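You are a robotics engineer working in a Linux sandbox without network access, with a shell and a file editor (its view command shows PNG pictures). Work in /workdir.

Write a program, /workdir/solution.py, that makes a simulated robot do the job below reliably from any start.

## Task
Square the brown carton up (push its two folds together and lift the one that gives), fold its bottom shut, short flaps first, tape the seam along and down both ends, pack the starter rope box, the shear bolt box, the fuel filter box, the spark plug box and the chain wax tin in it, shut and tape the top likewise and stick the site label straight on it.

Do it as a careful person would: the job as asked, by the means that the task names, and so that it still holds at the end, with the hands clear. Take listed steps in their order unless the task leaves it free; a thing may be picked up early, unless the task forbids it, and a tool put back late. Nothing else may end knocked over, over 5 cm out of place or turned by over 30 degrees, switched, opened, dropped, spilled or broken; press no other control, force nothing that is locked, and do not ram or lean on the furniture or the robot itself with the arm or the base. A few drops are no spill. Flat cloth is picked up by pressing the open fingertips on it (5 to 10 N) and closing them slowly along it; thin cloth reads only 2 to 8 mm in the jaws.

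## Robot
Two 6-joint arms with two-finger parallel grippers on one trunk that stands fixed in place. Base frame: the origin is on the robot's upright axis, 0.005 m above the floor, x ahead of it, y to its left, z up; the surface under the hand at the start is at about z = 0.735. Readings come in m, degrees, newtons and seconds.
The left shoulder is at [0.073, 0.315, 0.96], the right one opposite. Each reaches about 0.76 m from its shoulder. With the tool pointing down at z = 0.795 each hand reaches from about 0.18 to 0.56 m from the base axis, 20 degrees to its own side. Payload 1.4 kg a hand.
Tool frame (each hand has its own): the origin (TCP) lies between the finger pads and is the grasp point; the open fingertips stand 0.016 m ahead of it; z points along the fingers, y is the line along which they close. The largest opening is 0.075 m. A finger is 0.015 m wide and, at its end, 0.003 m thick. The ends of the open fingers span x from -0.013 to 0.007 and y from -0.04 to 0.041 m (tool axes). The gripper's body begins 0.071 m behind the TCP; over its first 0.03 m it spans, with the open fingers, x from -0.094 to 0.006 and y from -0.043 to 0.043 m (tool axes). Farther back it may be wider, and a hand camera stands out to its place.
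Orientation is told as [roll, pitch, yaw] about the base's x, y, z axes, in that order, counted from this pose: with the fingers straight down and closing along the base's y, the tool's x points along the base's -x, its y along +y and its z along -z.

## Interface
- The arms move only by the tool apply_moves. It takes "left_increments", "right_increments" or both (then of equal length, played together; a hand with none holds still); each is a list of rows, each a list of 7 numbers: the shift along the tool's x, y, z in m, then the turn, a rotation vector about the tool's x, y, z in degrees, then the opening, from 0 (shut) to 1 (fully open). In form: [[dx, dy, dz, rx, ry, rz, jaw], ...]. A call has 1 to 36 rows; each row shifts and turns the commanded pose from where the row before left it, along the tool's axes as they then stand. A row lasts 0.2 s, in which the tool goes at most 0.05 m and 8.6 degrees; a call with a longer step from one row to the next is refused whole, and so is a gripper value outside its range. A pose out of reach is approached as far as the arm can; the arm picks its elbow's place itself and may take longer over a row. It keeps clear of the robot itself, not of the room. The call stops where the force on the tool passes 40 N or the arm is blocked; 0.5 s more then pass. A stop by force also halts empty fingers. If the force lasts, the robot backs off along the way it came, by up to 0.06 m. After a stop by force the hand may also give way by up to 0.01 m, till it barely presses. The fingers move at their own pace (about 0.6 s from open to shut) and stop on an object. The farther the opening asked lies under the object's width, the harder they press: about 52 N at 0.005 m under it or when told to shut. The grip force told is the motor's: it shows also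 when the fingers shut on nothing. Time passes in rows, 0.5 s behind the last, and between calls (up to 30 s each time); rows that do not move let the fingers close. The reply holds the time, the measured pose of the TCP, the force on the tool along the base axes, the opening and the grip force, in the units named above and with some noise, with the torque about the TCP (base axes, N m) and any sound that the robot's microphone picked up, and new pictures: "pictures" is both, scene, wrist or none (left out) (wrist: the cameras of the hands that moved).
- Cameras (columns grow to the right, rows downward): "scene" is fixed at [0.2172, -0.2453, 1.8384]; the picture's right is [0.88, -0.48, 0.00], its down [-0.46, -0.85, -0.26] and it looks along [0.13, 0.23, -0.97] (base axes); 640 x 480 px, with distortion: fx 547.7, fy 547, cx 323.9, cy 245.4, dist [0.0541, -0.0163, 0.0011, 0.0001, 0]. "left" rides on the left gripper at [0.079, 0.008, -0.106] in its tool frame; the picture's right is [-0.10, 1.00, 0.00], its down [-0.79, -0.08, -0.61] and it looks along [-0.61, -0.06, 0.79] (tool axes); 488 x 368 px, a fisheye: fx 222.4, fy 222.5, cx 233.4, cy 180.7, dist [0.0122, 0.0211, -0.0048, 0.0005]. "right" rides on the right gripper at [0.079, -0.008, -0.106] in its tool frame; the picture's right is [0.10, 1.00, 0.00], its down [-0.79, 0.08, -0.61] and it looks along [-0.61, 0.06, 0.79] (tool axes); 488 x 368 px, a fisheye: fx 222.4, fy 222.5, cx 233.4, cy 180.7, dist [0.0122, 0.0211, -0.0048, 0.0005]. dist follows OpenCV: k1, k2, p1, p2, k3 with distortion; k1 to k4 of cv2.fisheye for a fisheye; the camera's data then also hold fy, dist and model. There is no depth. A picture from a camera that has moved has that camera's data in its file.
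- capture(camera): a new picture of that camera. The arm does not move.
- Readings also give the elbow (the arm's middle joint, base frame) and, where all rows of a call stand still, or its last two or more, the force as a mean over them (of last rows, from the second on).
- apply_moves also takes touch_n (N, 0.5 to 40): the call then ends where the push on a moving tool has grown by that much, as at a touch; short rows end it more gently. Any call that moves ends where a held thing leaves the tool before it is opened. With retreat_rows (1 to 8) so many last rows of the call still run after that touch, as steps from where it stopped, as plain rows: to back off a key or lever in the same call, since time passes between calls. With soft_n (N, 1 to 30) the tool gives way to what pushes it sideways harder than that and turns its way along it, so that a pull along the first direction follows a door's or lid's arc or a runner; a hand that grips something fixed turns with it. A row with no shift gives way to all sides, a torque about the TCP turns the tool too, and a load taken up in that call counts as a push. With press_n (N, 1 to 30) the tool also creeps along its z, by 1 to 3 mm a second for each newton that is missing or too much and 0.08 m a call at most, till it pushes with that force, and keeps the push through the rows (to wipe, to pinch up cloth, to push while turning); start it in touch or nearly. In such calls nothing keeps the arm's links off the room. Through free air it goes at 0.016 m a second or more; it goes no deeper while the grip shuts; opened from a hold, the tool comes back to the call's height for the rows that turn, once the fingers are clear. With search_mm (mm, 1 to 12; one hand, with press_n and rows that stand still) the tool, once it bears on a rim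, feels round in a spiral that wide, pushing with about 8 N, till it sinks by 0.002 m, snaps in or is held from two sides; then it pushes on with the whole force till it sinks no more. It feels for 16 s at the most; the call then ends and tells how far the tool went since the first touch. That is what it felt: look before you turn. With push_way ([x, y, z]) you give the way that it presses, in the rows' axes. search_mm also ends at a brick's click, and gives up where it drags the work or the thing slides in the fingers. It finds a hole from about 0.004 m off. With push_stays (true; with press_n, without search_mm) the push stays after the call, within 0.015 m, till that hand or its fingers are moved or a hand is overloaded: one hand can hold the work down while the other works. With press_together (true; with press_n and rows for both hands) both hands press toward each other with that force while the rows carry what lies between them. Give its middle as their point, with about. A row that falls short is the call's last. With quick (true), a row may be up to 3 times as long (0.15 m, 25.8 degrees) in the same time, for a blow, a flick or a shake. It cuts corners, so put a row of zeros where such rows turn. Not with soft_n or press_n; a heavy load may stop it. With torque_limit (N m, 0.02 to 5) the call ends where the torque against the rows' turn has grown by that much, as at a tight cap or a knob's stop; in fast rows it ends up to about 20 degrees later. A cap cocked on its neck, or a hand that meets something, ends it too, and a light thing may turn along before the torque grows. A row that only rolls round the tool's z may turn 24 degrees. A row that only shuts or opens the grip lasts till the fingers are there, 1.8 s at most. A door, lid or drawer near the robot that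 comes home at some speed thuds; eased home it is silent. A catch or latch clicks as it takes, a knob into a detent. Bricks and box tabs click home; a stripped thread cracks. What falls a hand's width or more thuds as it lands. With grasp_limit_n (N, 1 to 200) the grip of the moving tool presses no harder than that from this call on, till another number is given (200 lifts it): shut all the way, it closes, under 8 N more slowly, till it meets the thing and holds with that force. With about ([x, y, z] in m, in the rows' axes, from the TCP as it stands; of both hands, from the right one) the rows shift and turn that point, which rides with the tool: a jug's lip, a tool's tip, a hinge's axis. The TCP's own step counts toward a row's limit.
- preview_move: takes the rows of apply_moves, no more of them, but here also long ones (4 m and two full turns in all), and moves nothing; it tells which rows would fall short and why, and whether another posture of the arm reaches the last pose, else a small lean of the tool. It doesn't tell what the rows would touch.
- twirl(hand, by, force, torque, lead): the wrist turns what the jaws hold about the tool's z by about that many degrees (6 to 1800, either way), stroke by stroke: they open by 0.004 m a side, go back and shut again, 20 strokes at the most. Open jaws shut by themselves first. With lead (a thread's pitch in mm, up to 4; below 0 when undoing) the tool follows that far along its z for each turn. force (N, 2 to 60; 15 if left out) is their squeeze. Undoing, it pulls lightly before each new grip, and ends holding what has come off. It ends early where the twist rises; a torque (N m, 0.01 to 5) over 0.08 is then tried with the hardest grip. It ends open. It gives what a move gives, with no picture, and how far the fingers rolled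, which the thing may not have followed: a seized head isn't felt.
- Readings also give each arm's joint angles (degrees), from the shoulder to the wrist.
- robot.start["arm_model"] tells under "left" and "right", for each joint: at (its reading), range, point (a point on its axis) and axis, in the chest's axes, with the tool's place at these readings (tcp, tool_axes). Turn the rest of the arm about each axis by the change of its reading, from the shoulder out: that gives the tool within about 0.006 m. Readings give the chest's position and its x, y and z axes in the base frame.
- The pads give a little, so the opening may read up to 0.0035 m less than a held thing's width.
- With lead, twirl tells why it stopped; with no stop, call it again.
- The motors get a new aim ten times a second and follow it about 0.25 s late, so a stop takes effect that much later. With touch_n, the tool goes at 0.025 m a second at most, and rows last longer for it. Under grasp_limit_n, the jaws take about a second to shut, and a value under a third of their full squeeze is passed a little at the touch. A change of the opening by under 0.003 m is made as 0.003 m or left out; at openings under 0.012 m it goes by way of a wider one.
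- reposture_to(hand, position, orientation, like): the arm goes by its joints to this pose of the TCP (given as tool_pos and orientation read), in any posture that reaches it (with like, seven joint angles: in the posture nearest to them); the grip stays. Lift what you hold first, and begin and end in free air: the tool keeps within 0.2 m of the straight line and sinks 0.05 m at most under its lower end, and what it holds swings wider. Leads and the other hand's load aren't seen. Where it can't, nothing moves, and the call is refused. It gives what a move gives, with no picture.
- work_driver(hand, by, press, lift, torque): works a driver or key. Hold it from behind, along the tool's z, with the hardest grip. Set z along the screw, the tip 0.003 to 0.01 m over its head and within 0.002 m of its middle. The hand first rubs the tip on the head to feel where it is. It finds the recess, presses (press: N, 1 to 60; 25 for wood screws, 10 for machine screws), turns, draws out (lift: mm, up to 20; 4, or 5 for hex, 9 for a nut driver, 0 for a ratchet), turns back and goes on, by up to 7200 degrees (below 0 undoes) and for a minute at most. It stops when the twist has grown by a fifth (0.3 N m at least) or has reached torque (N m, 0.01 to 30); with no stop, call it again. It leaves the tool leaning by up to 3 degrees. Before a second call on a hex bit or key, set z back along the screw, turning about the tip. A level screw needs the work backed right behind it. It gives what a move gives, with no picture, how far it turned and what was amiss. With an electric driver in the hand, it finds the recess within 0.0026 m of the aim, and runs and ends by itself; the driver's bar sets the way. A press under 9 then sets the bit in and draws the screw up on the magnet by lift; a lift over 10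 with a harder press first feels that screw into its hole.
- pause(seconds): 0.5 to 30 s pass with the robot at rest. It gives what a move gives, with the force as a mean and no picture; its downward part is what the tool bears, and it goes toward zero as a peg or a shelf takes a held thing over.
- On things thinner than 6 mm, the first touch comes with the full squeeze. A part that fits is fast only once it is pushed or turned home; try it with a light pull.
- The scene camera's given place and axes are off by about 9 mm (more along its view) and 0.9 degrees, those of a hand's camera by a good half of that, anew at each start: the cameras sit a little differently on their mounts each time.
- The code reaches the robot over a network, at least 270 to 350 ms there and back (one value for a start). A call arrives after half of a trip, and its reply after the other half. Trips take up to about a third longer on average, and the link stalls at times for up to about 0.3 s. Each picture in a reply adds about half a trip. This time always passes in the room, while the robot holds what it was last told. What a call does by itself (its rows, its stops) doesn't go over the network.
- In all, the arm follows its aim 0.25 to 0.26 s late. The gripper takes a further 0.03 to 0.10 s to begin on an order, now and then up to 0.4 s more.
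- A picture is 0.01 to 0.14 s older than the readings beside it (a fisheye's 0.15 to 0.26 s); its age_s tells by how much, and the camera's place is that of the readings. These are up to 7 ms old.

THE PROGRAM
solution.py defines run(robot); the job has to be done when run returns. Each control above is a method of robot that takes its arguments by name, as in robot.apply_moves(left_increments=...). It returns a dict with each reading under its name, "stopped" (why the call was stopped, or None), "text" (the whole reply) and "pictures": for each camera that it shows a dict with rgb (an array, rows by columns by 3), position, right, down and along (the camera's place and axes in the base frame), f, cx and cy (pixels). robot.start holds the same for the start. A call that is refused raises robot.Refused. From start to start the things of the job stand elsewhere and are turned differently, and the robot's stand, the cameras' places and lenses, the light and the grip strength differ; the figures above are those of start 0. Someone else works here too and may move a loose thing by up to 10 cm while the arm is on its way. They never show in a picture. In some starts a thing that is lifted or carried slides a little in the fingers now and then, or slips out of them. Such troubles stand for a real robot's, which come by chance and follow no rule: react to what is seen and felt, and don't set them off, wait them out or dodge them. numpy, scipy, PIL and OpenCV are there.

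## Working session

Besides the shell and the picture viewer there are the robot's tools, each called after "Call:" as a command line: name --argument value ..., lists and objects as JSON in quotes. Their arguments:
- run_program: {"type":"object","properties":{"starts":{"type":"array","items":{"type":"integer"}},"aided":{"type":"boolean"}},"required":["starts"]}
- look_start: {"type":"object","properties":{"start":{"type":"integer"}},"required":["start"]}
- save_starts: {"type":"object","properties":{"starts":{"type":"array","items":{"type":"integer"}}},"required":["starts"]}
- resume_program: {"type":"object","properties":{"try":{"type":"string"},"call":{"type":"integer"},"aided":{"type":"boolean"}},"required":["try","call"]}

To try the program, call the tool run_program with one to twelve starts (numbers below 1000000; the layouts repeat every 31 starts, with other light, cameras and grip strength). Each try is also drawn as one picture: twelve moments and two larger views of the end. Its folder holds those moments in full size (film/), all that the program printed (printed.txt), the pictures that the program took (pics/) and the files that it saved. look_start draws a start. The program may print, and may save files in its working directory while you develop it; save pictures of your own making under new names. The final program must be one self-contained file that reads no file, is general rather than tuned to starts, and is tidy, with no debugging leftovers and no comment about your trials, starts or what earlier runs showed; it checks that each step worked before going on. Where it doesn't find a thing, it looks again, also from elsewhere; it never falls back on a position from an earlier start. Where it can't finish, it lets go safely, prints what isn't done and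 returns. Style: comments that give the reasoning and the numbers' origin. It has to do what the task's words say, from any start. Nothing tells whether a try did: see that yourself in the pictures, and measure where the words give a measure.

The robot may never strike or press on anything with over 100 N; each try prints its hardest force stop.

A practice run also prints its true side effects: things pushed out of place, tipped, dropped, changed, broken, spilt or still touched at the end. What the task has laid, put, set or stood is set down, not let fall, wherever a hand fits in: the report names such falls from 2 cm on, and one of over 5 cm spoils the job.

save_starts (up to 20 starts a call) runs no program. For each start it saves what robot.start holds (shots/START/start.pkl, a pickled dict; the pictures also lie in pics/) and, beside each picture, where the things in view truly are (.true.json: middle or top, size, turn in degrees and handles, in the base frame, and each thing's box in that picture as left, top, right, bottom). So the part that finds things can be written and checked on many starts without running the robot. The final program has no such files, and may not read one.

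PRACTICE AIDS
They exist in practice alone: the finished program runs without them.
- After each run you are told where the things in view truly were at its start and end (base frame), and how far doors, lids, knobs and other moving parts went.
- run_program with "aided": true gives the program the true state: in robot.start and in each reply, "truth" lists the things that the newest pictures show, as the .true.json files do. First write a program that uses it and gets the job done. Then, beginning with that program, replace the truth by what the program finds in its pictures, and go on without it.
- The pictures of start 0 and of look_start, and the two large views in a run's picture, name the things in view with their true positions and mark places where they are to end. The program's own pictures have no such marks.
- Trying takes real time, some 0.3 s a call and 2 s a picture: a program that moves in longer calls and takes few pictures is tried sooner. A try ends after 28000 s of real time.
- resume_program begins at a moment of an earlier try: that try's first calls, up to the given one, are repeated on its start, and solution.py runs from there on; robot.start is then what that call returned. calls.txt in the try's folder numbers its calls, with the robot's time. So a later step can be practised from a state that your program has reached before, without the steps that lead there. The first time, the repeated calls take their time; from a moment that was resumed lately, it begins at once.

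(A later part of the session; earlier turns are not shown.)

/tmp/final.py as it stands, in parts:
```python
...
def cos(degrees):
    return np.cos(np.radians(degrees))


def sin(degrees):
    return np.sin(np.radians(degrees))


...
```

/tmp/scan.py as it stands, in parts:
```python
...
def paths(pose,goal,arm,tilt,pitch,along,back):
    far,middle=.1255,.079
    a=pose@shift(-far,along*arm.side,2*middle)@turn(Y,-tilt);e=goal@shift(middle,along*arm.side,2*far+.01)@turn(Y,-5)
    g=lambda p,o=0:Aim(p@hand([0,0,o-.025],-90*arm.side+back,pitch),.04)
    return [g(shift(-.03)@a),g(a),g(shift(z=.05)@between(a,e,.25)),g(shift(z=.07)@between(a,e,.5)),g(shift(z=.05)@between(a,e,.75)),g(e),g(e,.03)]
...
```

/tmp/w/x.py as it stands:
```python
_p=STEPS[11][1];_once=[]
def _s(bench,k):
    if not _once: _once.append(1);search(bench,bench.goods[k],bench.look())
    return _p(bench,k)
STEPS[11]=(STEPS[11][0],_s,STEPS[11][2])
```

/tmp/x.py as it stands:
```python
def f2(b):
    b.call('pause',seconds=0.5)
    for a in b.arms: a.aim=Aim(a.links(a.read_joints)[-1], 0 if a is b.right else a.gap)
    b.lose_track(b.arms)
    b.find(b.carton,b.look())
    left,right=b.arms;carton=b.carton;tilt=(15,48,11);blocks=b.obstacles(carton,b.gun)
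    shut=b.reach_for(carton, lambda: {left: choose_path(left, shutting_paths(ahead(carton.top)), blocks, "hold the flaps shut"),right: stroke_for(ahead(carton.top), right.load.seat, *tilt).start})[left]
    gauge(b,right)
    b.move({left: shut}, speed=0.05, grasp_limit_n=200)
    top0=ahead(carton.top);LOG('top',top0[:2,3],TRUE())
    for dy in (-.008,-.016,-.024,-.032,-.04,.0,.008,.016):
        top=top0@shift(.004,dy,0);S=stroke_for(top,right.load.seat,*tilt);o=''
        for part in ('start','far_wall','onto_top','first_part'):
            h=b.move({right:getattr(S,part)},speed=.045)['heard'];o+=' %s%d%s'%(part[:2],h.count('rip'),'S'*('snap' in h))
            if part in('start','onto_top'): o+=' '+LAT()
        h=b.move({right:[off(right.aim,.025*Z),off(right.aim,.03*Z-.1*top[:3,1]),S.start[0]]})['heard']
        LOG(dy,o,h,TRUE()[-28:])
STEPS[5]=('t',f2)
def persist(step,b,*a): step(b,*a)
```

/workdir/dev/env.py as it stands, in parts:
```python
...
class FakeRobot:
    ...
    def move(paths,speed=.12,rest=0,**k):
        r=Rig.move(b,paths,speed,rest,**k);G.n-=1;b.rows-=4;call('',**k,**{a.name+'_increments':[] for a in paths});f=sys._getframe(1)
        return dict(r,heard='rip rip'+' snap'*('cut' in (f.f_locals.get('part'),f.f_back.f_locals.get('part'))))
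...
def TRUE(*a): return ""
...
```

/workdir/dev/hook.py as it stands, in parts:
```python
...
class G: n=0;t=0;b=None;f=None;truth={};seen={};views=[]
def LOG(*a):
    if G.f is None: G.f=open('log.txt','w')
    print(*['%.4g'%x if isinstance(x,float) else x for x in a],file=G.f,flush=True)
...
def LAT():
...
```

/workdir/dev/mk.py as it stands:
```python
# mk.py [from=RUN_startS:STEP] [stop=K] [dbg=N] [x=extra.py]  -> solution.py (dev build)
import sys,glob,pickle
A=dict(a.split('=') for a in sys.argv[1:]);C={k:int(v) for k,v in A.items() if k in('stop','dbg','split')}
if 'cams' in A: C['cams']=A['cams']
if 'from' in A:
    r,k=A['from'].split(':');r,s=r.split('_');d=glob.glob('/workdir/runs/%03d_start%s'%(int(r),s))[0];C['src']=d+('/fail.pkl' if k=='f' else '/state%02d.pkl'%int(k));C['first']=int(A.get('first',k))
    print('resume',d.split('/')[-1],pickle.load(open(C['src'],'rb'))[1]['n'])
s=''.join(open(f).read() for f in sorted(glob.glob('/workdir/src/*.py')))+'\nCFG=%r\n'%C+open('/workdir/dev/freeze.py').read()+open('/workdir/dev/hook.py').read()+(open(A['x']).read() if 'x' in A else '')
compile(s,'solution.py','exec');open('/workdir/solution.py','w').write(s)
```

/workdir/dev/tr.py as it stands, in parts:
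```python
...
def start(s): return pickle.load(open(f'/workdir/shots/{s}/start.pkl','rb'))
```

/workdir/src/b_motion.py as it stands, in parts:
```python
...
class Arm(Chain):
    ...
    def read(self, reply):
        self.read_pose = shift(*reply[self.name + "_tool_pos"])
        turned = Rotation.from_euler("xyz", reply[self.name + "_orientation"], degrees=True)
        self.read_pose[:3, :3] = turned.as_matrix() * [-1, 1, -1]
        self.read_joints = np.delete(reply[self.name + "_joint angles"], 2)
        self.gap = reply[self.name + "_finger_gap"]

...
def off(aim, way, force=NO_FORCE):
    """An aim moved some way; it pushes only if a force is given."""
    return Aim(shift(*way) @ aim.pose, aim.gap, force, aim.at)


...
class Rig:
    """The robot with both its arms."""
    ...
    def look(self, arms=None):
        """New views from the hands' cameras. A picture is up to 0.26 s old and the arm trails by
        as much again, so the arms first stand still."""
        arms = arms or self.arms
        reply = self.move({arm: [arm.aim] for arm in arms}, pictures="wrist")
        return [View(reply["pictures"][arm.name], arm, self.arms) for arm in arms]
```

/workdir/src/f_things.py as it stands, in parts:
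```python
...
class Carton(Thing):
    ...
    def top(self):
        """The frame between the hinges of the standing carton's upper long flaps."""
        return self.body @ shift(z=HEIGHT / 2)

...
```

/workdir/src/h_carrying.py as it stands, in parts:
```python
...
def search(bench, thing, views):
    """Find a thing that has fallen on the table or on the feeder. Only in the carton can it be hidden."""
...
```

```bash
cd /workdir; cut -c1-250 runs/181_start240/log.txt | tail -12
```

```text
== 5 t #141 t=0 cpu=0
  fit #145 carton  [ 0.433 -0.049] [16 91 90 90 90 90] m0.90 911 d[-1 -1  3] bbf=90 fbf=90 lbf=95 rbf=94 brown=[0.417, 0.025] -164
  fit #147 carton  [ 0.435 -0.046] [15 91 90 90 90 90] m0.79 1063 d[2 3 0] bbf=90 fbf=90 lbf=95 rbf=94 brown=[0.417, 0.025] -164
  gauge #148 tape gun [-0.574 -0.716  0.945] 0.8896 191.8 False
top [ 0.435 -0.046] bbf=90 fbf=90 lbf=95 rbf=94 brown=[0.42, 0.019] -164
  FAILED #153 the right hand cannot reach that far
command_for:261 <- move:360 <- _mv:2953 <- f2:3028 <- persist:3031 <- run:2988
  > fail #154 t=477 |l e[-8  6 -2] 3d F[-1  0 23] g35 |r e[ 3  0 -1] 0d F[-4  0 -7] g21 bbf=90 fbf=90 lbf=95 rbf=95 brown=[0.42, 0.019] -164
```

```bash
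cd /workdir; python3 - <<'E'
s=open('/tmp/x.py').read()
s=s.replace("[off(right.aim,.025*Z),off(right.aim,.03*Z-.1*top[:3,1]),S.start[0]]","[S.onto_top[0],S.start[0]]")
s=s.replace("        h=b.move({right:[S.onto","        LOG(dy,o)\n        h=b.move({right:[S.onto").replace("LOG(dy,o,h,TRUE()[-28:])","LOG(h)")
open('/tmp/x.py','w').write(s)
E
python3 dev/mk.py from=176_240:6 first=5 stop=6 dbg=0 cams=wrist x=/tmp/x.py
```

```text
resume 176_start240 141
```

Call:
resume_program --try "169_start240" --call 131 --aided true

```text
start 240: the program ran to its end; ended at 591 s after 48 calls; force stops 0; side effects: sp carton front bottom is still touched; sp gun is still touched; picture: runs/182_start240/film.png
truly, at the start (base frame, m): brown carton middle [0.483, 0.14, 0.737], turned -73.0 degrees; starter rope box middle [0.429, 0.503, 0.747], turned -89.0 degrees; brown carton inside top [0.441, 0.127, 0.813], turned -73.0 degrees; shear bolt box middle [0.327, 0.407, 0.75], turned -21.0 degrees; fuel filter box middle [0.315, 0.534, 0.754], turned 159.0 degrees; spark plug box middle [0.45, 0.334, 0.748], turned 94.0 degrees; chain wax tin middle [0.453, -0.39, 0.752], turned 28.0 degrees; site label middle [0.569, 0.393, 0.81], turned -75.0 degrees; brown carton back bottom flap middle [0.441, -0.029, 0.746], turned to 0.0 degrees (shut 90.0, open 0.0); brown carton front bottom flap middle [0.398, 0.114, 0.737], turned to 0.0 degrees (shut 90.0, open 0.0); brown carton left bottom flap middle [0.392, 0.149, 0.743], turned to 0.0 degrees (shut 90.0, open 0.0); brown carton back wall middle [0.526, -0.004, 0.746], turned to 178.0 degrees (shut 90.0, open 0.0); brown carton left wall middle [0.473, 0.173, 0.743], turned to 2.0 degrees (shut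 90.0, open 0.0); brown carton back top flap middle [0.611, 0.021, 0.746], turned to 0.0 degrees (shut 90.0, open 0.0); red tape gun middle [0.554, -0.216, 0.764], turned 21.0 degrees; brown carton front top flap middle [0.568, 0.165, 0.737], turned to 0.0 degrees (shut 90.0, open 0.0)
truly, at the end (base frame, m): brown carton middle [0.421, 0.017, 0.861], turned -164.0 degrees; starter rope box middle [0.429, 0.503, 0.747], turned -89.0 degrees; brown carton inside top [0.442, -0.057, 0.906], turned -164.0 degrees; shear bolt box middle [0.327, 0.407, 0.75], turned -21.0 degrees; fuel filter box middle [0.315, 0.534, 0.754], turned 159.0 degrees; spark plug box middle [0.358, 0.608, 0.748], turned -170.0 degrees; chain wax tin middle [0.453, -0.39, 0.752], turned 28.0 degrees; site label middle [0.569, 0.393, 0.81], turned -75.0 degrees; brown carton right bottom flap middle [0.372, -0.076, 0.901], turned to 100.2 degrees (shut 90.0, open 0.0); brown carton front bottom flap middle [0.432, -0.02, 0.911], turned to 90.7 degrees (shut 90.0, open 0.0); brown carton right wall middle [0.337, -0.087, 0.861], turned to 91.6 degrees (shut 90.0, open 0.0); red tape gun middle [0.571, -0.089, 1.102], turned 11.0 degrees; brown carton back bottom flap middle [0.457, -0.093, 0.911], turned to 90.2 degrees (shut 90.0, open 0.0); brown carton back wall middle [0.467, -0.129, 0.861], turned to 88.4 degrees (shut 90.0, open 0.0); brown carton left bottom flap middle [0.515, -0.037, 0.904], turned to 95.3 degrees (shut 90.0, open 0.0); brown carton right top flap middle [0.337, -0.087, 0.776], turned to -0.0 degrees (shut 90.0, open 0.0)
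truly, parts that move: brown carton back bottom flap turns from 90 (shut) to 0 (open) degrees: 0 at the start, 0 to 90.5 on the way, 90.2 at the end; brown carton front bottom flap turns from 90 (shut) to 0 (open) degrees: 0 at the start, 0 to 90.7 on the way, 90.7 at the end; brown carton left bottom flap turns from 90 (shut) to 0 (open) degrees: 0 at the start, 0 to 95.4 on the way, 95.3 at the end; brown carton back wall turns from 90 (shut) to 0 (open) degrees: 178 at the start, 88.2 to 178 on the way, 88.4 at the end; brown carton left wall turns from 90 (shut) to 0 (open) degrees: 2 at the start, 2 to 2 on the way, 2 at the end; brown carton back top flap turns from 90 (shut) to 0 (open) degrees: 0 at the start, 0 to 0 on the way, 0 at the end; brown carton front top flap turns from 90 (shut) to 0 (open) degrees: 0 at the start, -0.2 to 0 on the way, -0.2 at the end; brown carton right bottom flap turns from 90 (shut) to 0 (open) degrees: 94.1 at the start, 94.1 to 100.2 on the way, 100.2 at the end
```

```bash
cd /workdir; cut -c1-250 runs/182_start240/log.txt | tail -20
```

```text
  fit #147 carton  [ 0.435 -0.046] [15 91 90 90 90 90] m0.80 1033 d[2 3 0] bbf=90 fbf=90 lbf=95 rbf=94 brown=[0.417, 0.025] -164
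  gauge #148 tape gun [-0.734 -0.943  0.728] 0.8917 189.9 False
top [ 0.435 -0.046] bbf=90 fbf=90 lbf=95 rbf=94 brown=[0.42, 0.019] -164
-0.008  st1 roller[130   3 -40] axis[-12  -1] fa1 on1 roller[89  5 19] axis[-1 -1] fi0
snap
-0.016  st1 roller[131  -3 -41] axis[-11  -1] fa1 on1 roller[90  1 19] axis[-1 -2] fi0
snap
-0.024  st1 roller[130 -10 -39] axis[-11  -1] fa1 on1 roller[93 -6 19] axis[ 0 -2] fi1
snap
-0.032  st0 roller[131 -14 -45] axis[-12  -2] fa0 on1 roller[ 93 -11  19] axis[ 1 -3] fi1
snap
-0.04  st0 roller[131 -22 -44] axis[-12  -2] fa0 on0 roller[ 94 -20  19] axis[ 0 -3] fi0

0  st0 roller[130  18 -42] axis[-10  -2] fa0 on0 roller[93 23 19] axis[ 1 -3] fi0

0.008  st0 roller[130  29 -42] axis[-13  -3] fa0 on0 roller[97 30 19] axis[ 1 -3] fi0

0.016  st0 roller[128  38 -43] axis[-12  -3] fa0 on0 roller[92 37 19] axis[ 1 -3] fi0

== END #189 t=591
```

```bash
cd /workdir; cat > /tmp/t2.py <<'E'
import re,pickle,glob,numpy as np
np.set_printoptions(precision=1,suppress=True,linewidth=200)
num=lambda s:np.array([float(x) for x in re.findall(r'-?\d+\.?\d*',s)])
P='start far_wall onto_top first_part along to_edge round_edge near_wall'.split();A=[];D=[]
for f in sorted(glob.glob('runs/1[4-6]*/log.txt')):
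  if int(f[5:8])<145: continue
  for sec in open(f).read().split('\n== '):
    m=re.match(r'(5|15) t',sec)
    if not m or '   shut (' not in sec: continue
    k=int(m[1]);pre,post=sec.split('   shut (')[:2]
    fl=re.findall(r'fit #\d+ carton +\[(.*?)\] \[(.*?)\].*brown=\[(.*?)\] (-?\d+)',pre);t1=re.search(r'brown=\[(.*?)\] (-?\d+)',post.split('\n')[0])
    E=[re.search(p+r' \d+ \w+ \|r e\[(.*?)\]',post) for p in P]
    if not(fl and t1 and all(E)): continue
    fl=fl[-1];yaw=np.radians((num(fl[1])[0]+90)%180-90);lat=np.array([-np.sin(yaw),np.cos(yaw)]);lon=np.array([lat[1],-lat[0]])
    def cen(p,a): a=np.radians(float(a));return num(p)+.077*np.array([-np.sin(a),np.cos(a)])*(1 if k==5 else -1)
    d=(cen(t1[1],t1[2])-cen(fl[2],fl[3]))*1e3;le=num(re.search(r'e\[(.*?)\]',post)[1])[:2]
    A.append([num(e[1])[:2]@lat for e in E]);D.append([le@lon,d@lon,le@lat,d@lat,(float(t1[2])-float(fl[3])+90)%180-90,k])
A=np.array(A);D=np.array(D);print(P);print(A.mean(0),A.std(0),A.min(0),A.max(0),sep='\n');print(np.corrcoef(A.T))
for k in (5,15): d=D[D[:,-1]==k,:-1];print(d.mean(0),d.std(0),d.min(0),d.max(0),np.corrcoef(d.T)[[0,2],[1,3]])
E
python3 /tmp/t2.py; sed -n '/^class View/,/^def calib/p' src/c_cameras.py | head -60; sed -n '/^def unhidden/,/^def fit(/p' src/e_sight.py
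```

```text
['start', 'far_wall', 'onto_top', 'first_part', 'along', 'to_edge', 'round_edge', 'near_wall']
[ 0.9  0.1  1.   0.1 -2.  -0.5 -0.   2.6]
[1.9 1.4 1.9 1.6 1.9 1.8 2.7 2.6]
[-5.1 -4.4 -6.5 -4.7 -7.7 -6.4 -4.1 -2.7]
[ 6.4  5.2  5.4  4.9  4.4  6.2 16.5 29.1]
[[1.  0.5 0.6 0.5 0.7 0.3 0.2 0.2]
 [0.5 1.  0.6 0.7 0.4 0.6 0.2 0.3]
 [0.6 0.6 1.  0.7 0.4 0.5 0.1 0.3]
 [0.5 0.7 0.7 1.  0.4 0.6 0.1 0.3]
 [0.7 0.4 0.4 0.4 1.  0.3 0.2 0. ]
 [0.3 0.6 0.5 0.6 0.3 1.  0.2 0.3]
 [0.2 0.2 0.1 0.1 0.2 0.2 1.  0.2]
 [0.2 0.3 0.3 0.3 0.  0.3 0.2 1. ]]
[-3.4 -6.7 -3.4 -1.8 -1.9] [2.3 2.8 1.8 1.4 0.6] [ -9.9 -13.2  -8.5  -5.7  -3. ] [ 1.4  3.2  0.9  2.1 -1. ] [ 0.1 -0. ]
[-3.9 -0.1 -0.9  0.   0. ] [2.2 0.3 2.3 0.3 0. ] [-9.8 -1.  -7.3 -0.9  0. ] [0.9 0.3 4.2 1.  0. ] [0.1 0. ]
class View:
    """A picture from a hand's fisheye camera, with the state of both arms when it was taken."""

    def __init__(self, picture, arm, arms):
        self.rgb = np.ascontiguousarray(picture["rgb"], np.uint8)
        self.focal = np.array([picture["f"], picture["fy"]])
        self.centre = np.array([picture["cx"], picture["cy"]])
        self.lens = np.r_[picture["dist"][::-1], 1]
        self.arm = arm
        self.states = {each: (each.joints - each.zero_error, each.gap) for each in arms}
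        self.loads = {each: each.load for each in arms}
        self.maps = {}
        self.place()

    def joints(self, arm):
        return self.states[arm][0] + arm.zero_error

    def place(self):
        self.pose = self.arm.links(self.joints(self.arm))[-1] @ self.arm.mount
        self.inverse = inv(self.pose)

    def project(self, points):
        return self.pixels(apply(self.inverse, points))

    def pixels(self, points):
        """Where points of the camera's frame show."""
        angle = np.minimum(np.arctan2(norm(points[..., :2]), points[..., 2]), 1.6)
        radius = angle * np.polyval(self.lens, angle ** 2)
        return unit(points[..., :2]) * radius[..., None] * self.focal + self.centre

    def rays(self, pixels):
        flat = (pixels - self.centre) / self.focal
        angles = np.linspace(0, 1.6, 400)
        angle = np.interp(norm(flat), angles * np.polyval(self.lens, angles ** 2), angles)[..., None]
        return np.concatenate([unit(flat) * np.sin(angle), np.cos(angle)], -1)


def features(view, sisters):
    """SIFT features as rays and descriptors. What stays dark in all pictures of one camera is its
    own gripper or the lens's rim, and is left out."""
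    usual = np.percentile([other.rgb[..., 1] for other in sisters], 85, axis=0)
    free = cv2.erode(np.uint8(usual > 0.6 * np.median(usual)), np.ones((9, 9)))
    sift = cv2.SIFT_create(1500, contrastThreshold=0.015)
    points, marks = sift.detectAndCompute(cv2.cvtColor(view.rgb, cv2.COLOR_RGB2GRAY), free)
    # OpenCV's doubling of the picture moves its key points by a quarter of a pixel.
    return (view.rays(np.array([point.pt for point in points]) - 0.25),
            np.sqrt(marks / marks.sum(1, keepdims=True)))


def matches(one, two, pose_one, pose_two):
    """Index pairs of features that look alike and agree with one motion of the camera."""
    alike = one[1] @ two[1].T
    i, j = np.arange(len(alike)), alike.argmax(1)
    best, mutual = alike[i, j], alike.argmax(0)[j] == i
    alike[i, j] = 0
    a, b = one[0] @ pose_one[:3, :3].T, two[0][j] @ pose_two[:3, :3].T
    roughly = np.abs(np.cross(a, b) @ unit(pose_two[:3, 3] - pose_one[:3, 3])) < 0.25
    keep = mutual & (1 - best < 0.7 * (1 - alike.max(1))) & roughly & ((a * b).sum(1) > 0.5)
    if keep.sum() < 15:
        return np.zeros((0, 2), int)
def unhidden(view):
    """1 where a picture shows the room, 0 where it shows the robot, a load or the lens's rim."""
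    rows, columns = view.rgb.shape[:2]
    hidden = np.uint8(norm(np.dstack(np.meshgrid(range(columns), range(rows))) - view.centre)
                      > 1.08 * view.focal[0])
    for arm, (_, gap) in view.states.items():
        frames = arm.links(view.joints(arm))
        wedge = np.array([[a[i - 1], a[i], b[i], b[i - 1]] for a, b in zip(FINGER, FINGER[1:])
                          for i in range(4)]) + gap / 2 * Y
        hidden |= silhouette(view, apply(frames[-1], np.vstack([wedge, wedge * [1, -1, 1], PALM])))
        balls = moved(view.inverse, body_balls(frames))
        for ball in balls[(balls[:, 3] > 0.01) & (balls[:, 2] > balls[:, 3])]:
            size = view.focal[0] * np.arcsin(ball[3] / norm(ball[:3]))
            cv2.circle(hidden, np.int32(view.pixels(ball[:3])).tolist(), int(size), 1, -1)
    for arm, load in view.loads.items():
        for pose, half in load.blocks:
            hidden |= silhouette(view, apply(arm.links(view.joints(arm))[-1] @ pose, CUBE * half))
    return 1 - cv2.dilate(hidden, np.ones((9, 9)))


def balance(views):
    """Learn the table's colour in one camera: the bluish grey among all that is seen at its height."""
    ground = np.mgrid[0.3:0.62:0.01, -0.45:0.45:0.01, 0:1].reshape(3, -1).T
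    shown = np.vstack([sample(view.rgb * unhidden(view)[..., None], view.project(ground))
                       for view in views]).astype(float)
    shown = shown[shown.min(1) > 50]
    warmth = (shown[:, 0] - shown[:, 2]) / shown.sum(1)
    low, high = np.percentile(warmth, [8, 40])
    return np.median(shown[(warmth > low) & (warmth < high)], axis=0)


def prepare(view):
    if not view.maps:
        balanced = np.float32(view.rgb / view.arm.grey)
        # Overexposed, white loses the light's tint, and a warm colour some of its red: such pixels
        # count for any colour that they may have had.
        glaring = view.rgb.min(-1) > max(225, view.arm.grey.min() + 15)
        balanced[glaring] = 1.6
        warm = (view.rgb[..., 0] > 250) & (balanced[..., 2] < 0.88 * balanced[..., 0])
        view.maps["hsv"] = np.array([
            cv2.cvtColor(balanced * (1 + np.float32(lost * warm[..., None] * X)), cv2.COLOR_RGB2HSV)
            for lost in ((0, 0.15, 0.35) if warm.sum() > 100 else (0,))])
        view.maps["unhidden"] = unhidden(view)


def evidence(view, colour):
    """For each pixel: 1 if it has the colour, -1 if not, 0 if that can't be told."""
    prepare(view)
    if colour == "gun":
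        return np.maximum(evidence(view, "handle"), evidence(view, "roll"))
    if colour not in view.maps:
        hue, saturation, value = np.moveaxis(view.maps["hsv"], -1, 0)
        middle, off, least, most, bright = COLOURS[colour]
        found = np.min([ramp(off - np.abs(wrap(hue - middle)), 3), ramp(value - bright, 0.15),
                        ramp(saturation - least, 0.1)], axis=0)
        pale = ramp(most + 0.04 * (most == 1) - saturation, 0.04)
        # What is too deep a brown for card may be tape on it as well as the roll beside it.
        found = np.minimum(found, np.maximum(pale, 0) if colour == "card" else pale).max(0)
        # Closing wipes out print and slits.
        found = cv2.morphologyEx(np.float32(found), cv2.MORPH_CLOSE, np.ones((5, 5)))
        view.maps[colour] = found * view.maps["unhidden"]
    return view.maps[colour]


def coloured(views, colour, faces, but=CUBE[:0]):
    """Whether some faces show a colour, from -1 to 1, where some others would not cover them."""
    said = np.concatenate([evidence(view, colour)[silhouette(view, faces) > silhouette(view, but)]
                           for view in views])
    return said.sum() / (np.abs(said).sum() + 30)


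# The ground plan on which things are looked for: somewhat more than the arms can reach.
CELL = 0.005
GROUND = np.dstack(np.mgrid[0.05:0.95:CELL, -0.85:0.85:CELL])


def from_above(views, colour, height):
    """What the views say of a colour on a level plane; only what lies in it shows alike in all."""
    plane = np.dstack([GROUND, np.full(GROUND.shape[:2], height)])
    said = np.array([sample(evidence(view, colour), view.project(plane))
                     / norm(plane - view.pose[:3, 3]) ** 2 for view in views])
    return np.float32(said.sum(0) / (np.abs(said).sum(0) + 0.3))


def likely_places(plan, faces, yaws):
    """(score, x, y, yaw) for each yaw, best first: where the faces, seen from above, lie on the
    colour and have none of it round them."""
    reach = int(norm(faces[..., :2]).max() / CELL) + 4
    places = []
    for yaw in yaws:
        inside = np.zeros((2 * reach + 1,) * 2, np.float32)
        for face in apply(turn(Z, yaw), faces):
            cv2.fillPoly(inside, [np.int32((face[:, 1::-1] / CELL + reach) * 16)], 1, shift=4)
        around = cv2.dilate(inside, np.ones((7, 7))) - inside
        score = cv2.filter2D(plan, -1, inside / inside.sum() - around / around.sum(),
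                             borderType=cv2.BORDER_CONSTANT) / 2
        places.append((score.max(), *GROUND.reshape(-1, 2)[score.argmax()], yaw))
    return sorted(places, reverse=True)


def covering(views, colour, faces, x, y, yaw):
    """Shift and turn some faces from a rough place until they cover the most of a colour."""
    def uncovered(v):
        return -sum(evidence(view, colour)[silhouette(view, apply(placed(v[0], v[1], 0, v[2]), faces)) > 0].sum()
                    for view in views)

    simplex = [x, y, yaw] + np.eye(4, 3) * [0.04, 0.04, 15]
    return minimize(uncovered, simplex[-1], method="Nelder-Mead",
                    options={"initial_simplex": simplex, "maxfev": 50}).x


def outline_misses(view, colour, faces, reach, in_sight):
    """Along a model's outline: which of its rim points show, their outward normals and lengths in
    the picture, and how far out (in pixels; nan if nowhere near) the colour ends there."""
    ends = view.project(rims(faces, 12))
    middles = ends[:, 1::2].reshape(-1, 2)
    along = (np.roll(ends[:, ::2], -1, 1) - ends[:, ::2]).reshape(-1, 2)
    normals = unit(along[:, ::-1] * [1, -1])
    mask = np.float32(cv2.morphologyEx(silhouette(view, faces), cv2.MORPH_CLOSE, np.ones((9, 9))))
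    sides = sample(mask, middles - 1.5 * normals) - sample(mask, middles + 1.5 * normals)
    shows = np.flatnonzero((np.abs(sides) > 0.6) & (sample(in_sight, middles) > 0))
    if not len(shows):
        return shows, np.zeros((0, 2)), np.zeros(0), np.zeros(0)
    normals = normals[shows] * np.sign(sides[shows, None])
    steps = np.arange(-reach - 3, reach + 3.1, 0.5)
    profile = sample(evidence(view, colour), middles[shows, None] + steps[:, None] * normals[:, None])
    runs = cv2.blur(profile, (5, 1))
    inner, outer = runs[:, 3:-9], -runs[:, 9:-3]
    edge = (inner + outer) * (np.minimum(inner, outer) > 0.25)
    best = (edge * (1 - 0.25 * (steps[6:-6] / max(reach, 8)) ** 2)).argmax(1)
    misses = np.where(edge.max(1) > 0, steps[6:-6][best], np.nan)
    return shows, normals, np.minimum(norm(along[shows]), 25), misses


Fit = namedtuple("Fit", "values match shown doubt")
# How far from the outline, in pixels, the edges are sought in each round of a fit.
FROM_AFAR = (30, 25, 20, 14, 10, 7, 5, 4, 3, 3)


def unscreened(view, point, blocks):
    """1 where a picture shows neither the robot nor one of the blocks that are nearer than a point."""
    prepare(view)
    mask, eye = view.maps["unhidden"], view.pose[:3, 3]
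    for pose, half in blocks:
        if norm(pose[:3, 3] - eye) < norm(point - eye):
            mask = mask & ~silhouette(view, apply(pose, CUBE * half))
    return mask


def fit(views, model, values, doubt, reaches=FROM_AFAR[3:], screens=()):
numpy/lib/_function_base_impl.py:3065: RuntimeWarning: invalid value encountered in divide
  c /= stddev[:, None]
numpy/lib/_function_base_impl.py:3066: RuntimeWarning: invalid value encountered in divide
  c /= stddev[None, :]
```

```bash
cd /workdir; cat > /tmp/x.py <<'E'
_m1=Rig.move
def _m2(s,paths,speed=.12,rest=0,**k):
    f=sys._getframe(1);part=f.f_locals.get('part') if f.f_code.co_name=='roll' else None
    def rec(tag):
        s.look([s.right]);LOG('REC',tag,G.n,LAT(),(s.right.miss*1e3).round(1))
    if part=='along': rec('pre_along')
    if part=='start':
        p=paths[s.right];_m1(s,{s.right:p[:3]},speed);rec('behind');paths={s.right:p[3:]}
    r=_m1(s,paths,speed,rest,**k)
    if part in('start','onto_top','to_edge','round_edge','near_wall'): rec(part)
    if f.f_code.co_name=='tape_seam' and 'grasp_limit_n' in k: rec('shut')
    return r
Rig.move=_m2
E
python3 dev/mk.py stop=6 dbg=0 x=/tmp/x.py
```

```text
(no output)
```

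Call:
run_program --starts '[218,197,223,132,110,203]' --aided true

```text
start 218: the program ran to its end; ended at 2 s after 1 calls; force stops 0; side effects: none; picture: runs/183_start218/film.png
truly, at the start (base frame, m): starter rope box middle [0.394, 0.244, 0.757], turned -130.0 degrees; brown carton inside top [0.464, 0.071, 0.823], turned -92.0 degrees; shear bolt box middle [0.343, 0.379, 0.76], turned 73.0 degrees; fuel filter box middle [0.689, 0.197, 0.764], turned -79.0 degrees; spark plug box middle [0.552, 0.461, 0.758], turned 71.0 degrees; chain wax tin middle [0.535, -0.483, 0.762], turned -80.0 degrees; site label middle [0.581, 0.305, 0.82], turned -88.0 degrees; brown carton left bottom flap middle [0.424, 0.107, 0.753], turned to 0.0 degrees (shut 90.0, open 0.0); brown carton front bottom flap middle [0.42, 0.072, 0.746], turned to 0.0 degrees (shut 90.0, open 0.0); brown carton left wall middle [0.509, 0.105, 0.753], turned to 2.0 degrees (shut 90.0, open 0.0); label feeder middle [0.607, 0.306, 0.782], turned -88.0 degrees; brown carton left top flap middle [0.594, 0.103, 0.753], turned to 0.0 degrees (shut 90.0, open 0.0); brown carton back bottom flap middle [0.416, -0.077, 0.755], turned to 0.0 degrees (shut 90.0, open 0.0); brown carton front top flap middle [0.597, 0.068, 0.746], turned to 0.0 degrees (shut 90.0, open 0.0); brown carton right bottom flap middle [0.418, -0.113, 0.749], turned to -0.0 degrees (shut 90.0, open 0.0); brown carton back wall middle [0.504, -0.08, 0.755], turned to 178.0 degrees (shut 90.0, open 0.0)
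truly, at the end (base frame, m): starter rope box middle [0.394, 0.244, 0.757], turned -130.0 degrees; brown carton inside top [0.464, 0.071, 0.823], turned -92.0 degrees; shear bolt box middle [0.343, 0.379, 0.76], turned 73.0 degrees; fuel filter box middle [0.689, 0.197, 0.764], turned -79.0 degrees; spark plug box middle [0.552, 0.461, 0.758], turned 71.0 degrees; chain wax tin middle [0.535, -0.483, 0.762], turned -80.0 degrees; site label middle [0.581, 0.305, 0.82], turned -88.0 degrees; brown carton left bottom flap middle [0.424, 0.107, 0.753], turned to 0.0 degrees (shut 90.0, open 0.0); brown carton front bottom flap middle [0.42, 0.072, 0.746], turned to 0.0 degrees (shut 90.0, open 0.0); brown carton left wall middle [0.509, 0.105, 0.753], turned to 2.0 degrees (shut 90.0, open 0.0); label feeder middle [0.607, 0.306, 0.782], turned -88.0 degrees; brown carton left top flap middle [0.594, 0.103, 0.753], turned to 0.0 degrees (shut 90.0, open 0.0); brown carton back bottom flap middle [0.416, -0.077, 0.755], turned to 0.0 degrees (shut 90.0, open 0.0); brown carton front top flap middle [0.597, 0.068, 0.746], turned to 0.0 degrees (shut 90.0, open 0.0); brown carton right bottom flap middle [0.418, -0.113, 0.749], turned to -0.0 degrees (shut 90.0, open 0.0); brown carton back wall middle [0.504, -0.08, 0.755], turned to 178.0 degrees (shut 90.0, open 0.0)
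truly, parts that move: brown carton left bottom flap turns from 90 (shut) to 0 (open) degrees: 0 at the start, 0 to 0 on the way, 0 at the end; brown carton front bottom flap turns from 90 (shut) to 0 (open) degrees: 0 at the start, 0 to 0 on the way, 0 at the end; brown carton left wall turns from 90 (shut) to 0 (open) degrees: 2 at the start, 2 to 2 on the way, 2 at the end; brown carton left top flap turns from 90 (shut) to 0 (open) degrees: 0 at the start, 0 to 0 on the way, 0 at the end; brown carton back bottom flap turns from 90 (shut) to 0 (open) degrees: 0 at the start, 0 to 0 on the way, 0 at the end; brown carton front top flap turns from 90 (shut) to 0 (open) degrees: 0 at the start, 0 to 0 on the way, 0 at the end; brown carton right bottom flap turns from 90 (shut) to 0 (open) degrees: -0 at the start, -0 to -0 on the way, -0 at the end; brown carton back wall turns from 90 (shut) to 0 (open) degrees: 178 at the start, 178 to 178 on the way, 178 at the end
FAIL name 'sys' is not defined

start 197: the program ran to its end; ended at 2 s after 1 calls; force stops 0; side effects: none; picture: runs/183_start197/film.png
truly, at the start (base frame, m): brown carton middle [0.377, 0.217, 0.749], turned -79.0 degrees; starter rope box middle [0.419, 0.606, 0.759], turned 15.0 degrees; brown carton inside top [0.333, 0.209, 0.826], turned -79.0 degrees; shear bolt box middle [0.243, 0.533, 0.762], turned -125.0 degrees; fuel filter box middle [0.424, 0.437, 0.766], turned -138.0 degrees; spark plug box middle [0.307, 0.438, 0.76], turned -81.0 degrees; chain wax tin middle [0.606, -0.359, 0.765], turned 6.0 degrees; site label middle [0.561, 0.429, 0.823], turned -74.0 degrees; brown carton back bottom flap middle [0.318, 0.053, 0.758], turned to 0.0 degrees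 (shut 90.0, open 0.0); brown carton right bottom flap middle [0.329, 0.019, 0.752], turned to -0.0 degrees (shut 90.0, open 0.0); brown carton back wall middle [0.405, 0.07, 0.758], turned to 178.0 degrees (shut 90.0, open 0.0); brown carton right wall middle [0.412, 0.036, 0.752], turned to 2.0 degrees (shut 90.0, open 0.0); brown carton front bottom flap middle [0.29, 0.2, 0.749], turned to 0.0 degrees (shut 90.0, open 0.0); brown carton left bottom flap middle [0.287, 0.236, 0.756], turned to 0.0 degrees (shut 90.0, open 0.0); brown carton back top flap middle [0.493, 0.087, 0.758], turned to 0.0 degrees (shut 90.0, open 0.0); brown carton right top flap middle [0.495, 0.052, 0.752], turned to -0.0 degrees (shut 90.0, open 0.0)
truly, at the end (base frame, m): brown carton middle [0.377, 0.217, 0.749], turned -79.0 degrees; starter rope box middle [0.419, 0.606, 0.759], turned 15.0 degrees; brown carton inside top [0.333, 0.209, 0.826], turned -79.0 degrees; shear bolt box middle [0.243, 0.533, 0.762], turned -125.0 degrees; fuel filter box middle [0.424, 0.437, 0.766], turned -138.0 degrees; spark plug box middle [0.307, 0.438, 0.76], turned -81.0 degrees; chain wax tin middle [0.606, -0.359, 0.765], turned 6.0 degrees; site label middle [0.561, 0.429, 0.823], turned -74.0 degrees; brown carton back bottom flap middle [0.318, 0.053, 0.758], turned to 0.0 degrees (shut 90.0, open 0.0); brown carton right bottom flap middle [0.329, 0.019, 0.752], turned to -0.0 degrees (shut 90.0, open 0.0); brown carton back wall middle [0.405, 0.07, 0.758], turned to 178.0 degrees (shut 90.0, open 0.0); brown carton right wall middle [0.412, 0.036, 0.752], turned to 2.0 degrees (shut 90.0, open 0.0); brown carton front bottom flap middle [0.29, 0.2, 0.749], turned to 0.0 degrees (shut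 90.0, open 0.0); brown carton left bottom flap middle [0.287, 0.236, 0.756], turned to 0.0 degrees (shut 90.0, open 0.0); brown carton back top flap middle [0.493, 0.087, 0.758], turned to 0.0 degrees (shut 90.0, open 0.0); brown carton right top flap middle [0.495, 0.052, 0.752], turned to -0.0 degrees (shut 90.0, open 0.0)
truly, parts that move: brown carton back bottom flap turns from 90 (shut) to 0 (open) degrees: 0 at the start, 0 to 0 on the way, 0 at the end; brown carton right bottom flap turns from 90 (shut) to 0 (open) degrees: -0 at the start, -0 to -0 on the way, -0 at the end; brown carton back wall turns from 90 (shut) to 0 (open) degrees: 178 at the start, 178 to 178 on the way, 178 at the end; brown carton right wall turns from 90 (shut) to 0 (open) degrees: 2 at the start, 2 to 2 on the way, 2 at the end; brown carton front bottom flap turns from 90 (shut) to 0 (open) degrees: 0 at the start, 0 to 0 on the way, 0 at the end; brown carton left bottom flap turns from 90 (shut) to 0 (open) degrees: 0 at the start, 0 to 0 on the way, 0 at the end; brown carton back top flap turns from 90 (shut) to 0 (open) degrees: 0 at the start, 0 to 0 on the way, 0 at the end; brown carton right top flap turns from 90 (shut) to 0 (open) degrees: -0 at the start, -0 to -0 on the way, -0 at the end
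FAIL name 'sys' is not defined

start 223: the program ran to its end; ended at 1 s after 1 calls; force stops 0; side effects: none; picture: runs/183_start223/film.png
truly, at the start (base frame, m): brown carton middle [0.339, -0.128, 0.737], turned -89.0 degrees; starter rope box middle [0.447, 0.28, 0.748], turned 78.0 degrees; brown carton inside top [0.294, -0.128, 0.814], turned -89.0 degrees; shear bolt box middle [0.419, 0.166, 0.751], turned -9.0 degrees; fuel filter box middle [0.389, 0.079, 0.755], turned -55.0 degrees; spark plug box middle [0.301, 0.1, 0.749], turned -90.0 degrees; chain wax tin middle [0.166, -0.647, 0.753], turned -74.0 degrees; site label middle [0.542, -0.002, 0.811], turned -105.0 degrees; brown carton back wall middle [0.341, -0.277, 0.746], turned to 178.0 degrees (shut 90.0, open 0.0); brown carton back bottom flap middle [0.252, -0.278, 0.746], turned to 0.0 degrees (shut 90.0, open 0.0); brown carton back top flap middle [0.429, -0.276, 0.746], turned to 0.0 degrees (shut 90.0, open 0.0); brown carton front bottom flap middle [0.25, -0.129, 0.737], turned to 0.0 degrees (shut 90.0, open 0.0); brown carton left wall middle [0.339, -0.092, 0.744], turned to 2.0 degrees (shut 90.0, open 0.0); brown carton left bottom flap middle [0.254, -0.093, 0.744], turned to 0.0 degrees (shut 90.0, open 0.0); brown carton front top flap middle [0.428, -0.127, 0.737], turned to 0.0 degrees (shut 90.0, open 0.0); brown carton left top flap middle [0.423, -0.092, 0.744], turned to 0.0 degrees (shut 90.0, open 0.0)
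truly, at the end (base frame, m): brown carton middle [0.339, -0.128, 0.737], turned -89.0 degrees; starter rope box middle [0.447, 0.28, 0.748], turned 78.0 degrees; brown carton inside top [0.294, -0.128, 0.814], turned -89.0 degrees; shear bolt box middle [0.419, 0.166, 0.751], turned -9.0 degrees; fuel filter box middle [0.389, 0.079, 0.755], turned -55.0 degrees; spark plug box middle [0.301, 0.1, 0.749], turned -90.0 degrees; chain wax tin middle [0.166, -0.647, 0.753], turned -74.0 degrees; site label middle [0.542, -0.002, 0.811], turned -105.0 degrees; brown carton back wall middle [0.341, -0.277, 0.746], turned to 178.0 degrees (shut 90.0, open 0.0); brown carton back bottom flap middle [0.252, -0.278, 0.746], turned to 0.0 degrees (shut 90.0, open 0.0); brown carton back top flap middle [0.429, -0.276, 0.746], turned to 0.0 degrees (shut 90.0, open 0.0); brown carton front bottom flap middle [0.25, -0.129, 0.737], turned to 0.0 degrees (shut 90.0, open 0.0); brown carton left wall middle [0.339, -0.092, 0.744], turned to 2.0 degrees (shut 90.0, open 0.0); brown carton left bottom flap middle [0.254, -0.093, 0.744], turned to 0.0 degrees (shut 90.0, open 0.0); brown carton front top flap middle [0.428, -0.127, 0.737], turned to 0.0 degrees (shut 90.0, open 0.0); brown carton left top flap middle [0.423, -0.092, 0.744], turned to 0.0 degrees (shut 90.0, open 0.0)
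truly, parts that move: brown carton back wall turns from 90 (shut) to 0 (open) degrees: 178 at the start, 178 to 178 on the way, 178 at the end; brown carton back bottom flap turns from 90 (shut) to 0 (open) degrees: 0 at the start, 0 to 0 on the way, 0 at the end; brown carton back top flap turns from 90 (shut) to 0 (open) degrees: 0 at the start, 0 to 0 on the way, 0 at the end; brown carton front bottom flap turns from 90 (shut) to 0 (open) degrees: 0 at the start, 0 to 0 on the way, 0 at the end; brown carton left wall turns from 90 (shut) to 0 (open) degrees: 2 at the start, 2 to 2 on the way, 2 at the end; brown carton left bottom flap turns from 90 (shut) to 0 (open) degrees: 0 at the start, 0 to 0 on the way, 0 at the end; brown carton front top flap turns from 90 (shut) to 0 (open) degrees: 0 at the start, 0 to 0 on the way, 0 at the end; brown carton left top flap turns from 90 (shut) to 0 (open) degrees: 0 at the start, 0 to 0 on the way, 0 at the end
FAIL name 'sys' is not defined

start 132: the program ran to its end; ended at 2 s after 1 calls; force stops 0; side effects: none; picture: runs/183_start132/film.png
truly, at the start (base frame, m): brown carton middle [0.477, -0.003, 0.736], turned -114.0 degrees; starter rope box middle [0.444, 0.215, 0.746], turned 88.0 degrees; brown carton inside top [0.436, 0.014, 0.813], turned -114.0 degrees; shear bolt box middle [0.32, 0.206, 0.749], turned 39.0 degrees; fuel filter box middle [0.397, 0.314, 0.753], turned -21.0 degrees; spark plug box middle [0.322, 0.073, 0.747], turned -94.0 degrees; chain wax tin middle [0.414, -0.569, 0.752], turned -140.0 degrees; site label middle [0.584, 0.201, 0.809], turned -77.0 degrees; brown carton back bottom flap middle [0.335, -0.105, 0.745], turned to 0.0 degrees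 (shut 90.0, open 0.0); brown carton right bottom flap middle [0.325, -0.139, 0.739], turned to -0.0 degrees (shut 90.0, open 0.0); brown carton back wall middle [0.417, -0.141, 0.745], turned to 178.0 degrees (shut 90.0, open 0.0); brown carton front bottom flap middle [0.395, 0.032, 0.736], turned to 0.0 degrees (shut 90.0, open 0.0); brown carton back top flap middle [0.498, -0.176, 0.745], turned to 0.0 degrees (shut 90.0, open 0.0); brown carton left bottom flap middle [0.413, 0.063, 0.742], turned to 0.0 degrees (shut 90.0, open 0.0); brown carton left wall middle [0.491, 0.029, 0.742], turned to 2.0 degrees (shut 90.0, open 0.0); red tape gun middle [0.392, -0.367, 0.763], turned -5.0 degrees
truly, at the end (base frame, m): brown carton middle [0.477, -0.003, 0.736], turned -114.0 degrees; starter rope box middle [0.444, 0.215, 0.746], turned 88.0 degrees; brown carton inside top [0.436, 0.014, 0.813], turned -114.0 degrees; shear bolt box middle [0.32, 0.206, 0.749], turned 39.0 degrees; fuel filter box middle [0.397, 0.314, 0.753], turned -21.0 degrees; spark plug box middle [0.322, 0.073, 0.747], turned -94.0 degrees; chain wax tin middle [0.414, -0.569, 0.752], turned -140.0 degrees; site label middle [0.584, 0.201, 0.809], turned -77.0 degrees; brown carton back bottom flap middle [0.335, -0.105, 0.745], turned to 0.0 degrees (shut 90.0, open 0.0); brown carton right bottom flap middle [0.325, -0.139, 0.739], turned to -0.0 degrees (shut 90.0, open 0.0); brown carton back wall middle [0.417, -0.141, 0.745], turned to 178.0 degrees (shut 90.0, open 0.0); brown carton front bottom flap middle [0.395, 0.032, 0.736], turned to 0.0 degrees (shut 90.0, open 0.0); brown carton back top flap middle [0.498, -0.176, 0.745], turned to 0.0 degrees (shut 90.0, open 0.0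); brown carton left bottom flap middle [0.413, 0.063, 0.742], turned to 0.0 degrees (shut 90.0, open 0.0); brown carton left wall middle [0.491, 0.029, 0.742], turned to 2.0 degrees (shut 90.0, open 0.0); red tape gun middle [0.392, -0.367, 0.763], turned -5.0 degrees
truly, parts that move: brown carton back bottom flap turns from 90 (shut) to 0 (open) degrees: 0 at the start, 0 to 0 on the way, 0 at the end; brown carton right bottom flap turns from 90 (shut) to 0 (open) degrees: -0 at the start, -0 to -0 on the way, -0 at the end; brown carton back wall turns from 90 (shut) to 0 (open) degrees: 178 at the start, 178 to 178 on the way, 178 at the end; brown carton front bottom flap turns from 90 (shut) to 0 (open) degrees: 0 at the start, 0 to 0 on the way, 0 at the end; brown carton back top flap turns from 90 (shut) to 0 (open) degrees: 0 at the start, 0 to 0 on the way, 0 at the end; brown carton left bottom flap turns from 90 (shut) to 0 (open) degrees: 0 at the start, 0 to 0 on the way, 0 at the end; brown carton left wall turns from 90 (shut) to 0 (open) degrees: 2 at the start, 2 to 2 on the way, 2 at the end
FAIL name 'sys' is not defined

start 110: the program ran to its end; ended at 1 s after 1 calls; force stops 0; side effects: none; picture: runs/183_start110/film.png
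truly, at the start (base frame, m): brown carton middle [0.386, 0.044, 0.735], turned -58.0 degrees; starter rope box middle [0.351, 0.402, 0.745], turned 107.0 degrees; brown carton inside top [0.348, 0.02, 0.812], turned -58.0 degrees; shear bolt box middle [0.248, 0.402, 0.748], turned 173.0 degrees; fuel filter box middle [0.374, 0.268, 0.752], turned -139.0 degrees; spark plug box middle [0.559, 0.404, 0.746], turned 85.0 degrees; chain wax tin middle [0.591, -0.493, 0.751], turned -145.0 degrees; site label middle [0.516, 0.252, 0.808], turned -85.0 degrees; brown carton left top flap middle [0.439, 0.119, 0.741], turned to 0.0 degrees (shut 90.0, open 0.0); brown carton left wall middle [0.367, 0.074, 0.741], turned to 2.0 degrees (shut 90.0, open 0.0); label feeder middle [0.541, 0.254, 0.771], turned -85.0 degrees; brown carton left bottom flap middle [0.295, 0.028, 0.741], turned to 0.0 degrees (shut 90.0, open 0.0); red tape gun middle [0.568, -0.312, 0.762], turned 24.0 degrees; brown carton front top flap middle [0.461, 0.092, 0.735], turned to 0.0 degrees (shut 90.0, open 0.0); brown carton front bottom flap middle [0.311, -0.003, 0.735], turned to 0.0 degrees (shut 90.0, open 0.0); brown carton right bottom flap middle [0.413, -0.157, 0.738], turned to -0.0 degrees (shut 90.0, open 0.0)
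truly, at the end (base frame, m): brown carton middle [0.386, 0.044, 0.735], turned -58.0 degrees; starter rope box middle [0.351, 0.402, 0.745], turned 107.0 degrees; brown carton inside top [0.348, 0.02, 0.812], turned -58.0 degrees; shear bolt box middle [0.248, 0.402, 0.748], turned 173.0 degrees; fuel filter box middle [0.374, 0.268, 0.752], turned -139.0 degrees; spark plug box middle [0.559, 0.404, 0.746], turned 85.0 degrees; chain wax tin middle [0.591, -0.493, 0.751], turned -145.0 degrees; site label middle [0.516, 0.252, 0.808], turned -85.0 degrees; brown carton left top flap middle [0.439, 0.119, 0.741], turned to 0.0 degrees (shut 90.0, open 0.0); brown carton left wall middle [0.367, 0.074, 0.741], turned to 2.0 degrees (shut 90.0, open 0.0); label feeder middle [0.541, 0.254, 0.771], turned -85.0 degrees; brown carton left bottom flap middle [0.295, 0.028, 0.741], turned to 0.0 degrees (shut 90.0, open 0.0); red tape gun middle [0.568, -0.312, 0.762], turned 24.0 degrees; brown carton front top flap middle [0.461, 0.092, 0.735], turned to 0.0 degrees (shut 90.0, open 0.0); brown carton front bottom flap middle [0.311, -0.003, 0.735], turned to 0.0 degrees (shut 90.0, open 0.0); brown carton right bottom flap middle [0.413, -0.157, 0.738], turned to -0.0 degrees (shut 90.0, open 0.0)
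truly, parts that move: brown carton left top flap turns from 90 (shut) to 0 (open) degrees: 0 at the start, 0 to 0 on the way, 0 at the end; brown carton left wall turns from 90 (shut) to 0 (open) degrees: 2 at the start, 2 to 2 on the way, 2 at the end; brown carton left bottom flap turns from 90 (shut) to 0 (open) degrees: 0 at the start, 0 to 0 on the way, 0 at the end; brown carton front top flap turns from 90 (shut) to 0 (open) degrees: 0 at the start, 0 to 0 on the way, 0 at the end; brown carton front bottom flap turns from 90 (shut) to 0 (open) degrees: 0 at the start, 0 to 0 on the way, 0 at the end; brown carton right bottom flap turns from 90 (shut) to 0 (open) degrees: -0 at the start, -0 to -0 on the way, -0 at the end
FAIL name 'sys' is not defined

start 203: the program ran to its end; ended at 1 s after 1 calls; force stops 0; side effects: none; picture: runs/183_start203/film.png
truly, at the start (base frame, m): brown carton middle [0.386, 0.044, 0.732], turned -58.0 degrees; starter rope box middle [0.351, 0.402, 0.742], turned 107.0 degrees; brown carton inside top [0.348, 0.02, 0.809], turned -58.0 degrees; shear bolt box middle [0.248, 0.402, 0.745], turned 173.0 degrees; fuel filter box middle [0.374, 0.268, 0.749], turned -139.0 degrees; spark plug box middle [0.559, 0.404, 0.743], turned 85.0 degrees; chain wax tin middle [0.591, -0.493, 0.748], turned -145.0 degrees; site label middle [0.516, 0.252, 0.805], turned -85.0 degrees; brown carton back bottom flap middle [0.391, -0.13, 0.741], turned to 0.0 degrees (shut 90.0, open 0.0); brown carton front bottom flap middle [0.311, -0.003, 0.732], turned to 0.0 degrees (shut 90.0, open 0.0); brown carton left bottom flap middle [0.295, 0.028, 0.738], turned to 0.0 degrees (shut 90.0, open 0.0);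 brown carton right bottom flap middle [0.413, -0.157, 0.735], turned to -0.0 degrees (shut 90.0, open 0.0); brown carton back wall middle [0.466, -0.082, 0.741], turned to 178.0 degrees (shut 90.0, open 0.0); brown carton left wall middle [0.367, 0.074, 0.738], turned to 2.0 degrees (shut 90.0, open 0.0); brown carton right wall middle [0.485, -0.112, 0.735], turned to 2.0 degrees (shut 90.0, open 0.0); label feeder middle [0.541, 0.254, 0.768], turned -85.0 degrees
truly, at the end (base frame, m): brown carton middle [0.386, 0.044, 0.732], turned -58.0 degrees; starter rope box middle [0.351, 0.402, 0.742], turned 107.0 degrees; brown carton inside top [0.348, 0.02, 0.809], turned -58.0 degrees; shear bolt box middle [0.248, 0.402, 0.745], turned 173.0 degrees; fuel filter box middle [0.374, 0.268, 0.749], turned -139.0 degrees; spark plug box middle [0.559, 0.404, 0.743], turned 85.0 degrees; chain wax tin middle [0.591, -0.493, 0.748], turned -145.0 degrees; site label middle [0.516, 0.252, 0.805], turned -85.0 degrees; brown carton back bottom flap middle [0.391, -0.13, 0.741], turned to 0.0 degrees (shut 90.0, open 0.0); brown carton front bottom flap middle [0.311, -0.003, 0.732], turned to 0.0 degrees (shut 90.0, open 0.0); brown carton left bottom flap middle [0.295, 0.028, 0.738], turned to 0.0 degrees (shut 90.0, open 0.0); brown carton right bottom flap middle [0.413, -0.157, 0.735], turned to -0.0 degrees (shut 90.0, open 0.0); brown carton back wall middle [0.466, -0.082, 0.741], turned to 178.0 degrees (shut 90.0, open 0.0); brown carton left wall middle [0.367, 0.074, 0.738], turned to 2.0 degrees (shut 90.0, open 0.0); brown carton right wall middle [0.485, -0.112, 0.735], turned to 2.0 degrees (shut 90.0, open 0.0); label feeder middle [0.541, 0.254,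 0.768], turned -85.0 degrees
truly, parts that move: brown carton back bottom flap turns from 90 (shut) to 0 (open) degrees: 0 at the start, 0 to 0 on the way, 0 at the end; brown carton front bottom flap turns from 90 (shut) to 0 (open) degrees: 0 at the start, 0 to 0 on the way, 0 at the end; brown carton left bottom flap turns from 90 (shut) to 0 (open) degrees: 0 at the start, 0 to 0 on the way, 0 at the end; brown carton right bottom flap turns from 90 (shut) to 0 (open) degrees: -0 at the start, -0 to -0 on the way, -0 at the end; brown carton back wall turns from 90 (shut) to 0 (open) degrees: 178 at the start, 178 to 178 on the way, 178 at the end; brown carton left wall turns from 90 (shut) to 0 (open) degrees: 2 at the start, 2 to 2 on the way, 2 at the end; brown carton right wall turns from 90 (shut) to 0 (open) degrees: 2 at the start, 2 to 2 on the way, 2 at the end
FAIL name 'sys' is not defined
```

```bash
cd /workdir; for d in runs/183_*; do echo $d; grep -E "^REC|FAILED|shut \(|gauge.*gun" $d/log.txt | cut -c1-90; done
```

```text
runs/183_start110
runs/183_start132
runs/183_start197
runs/183_start203
runs/183_start218
runs/183_start223
```

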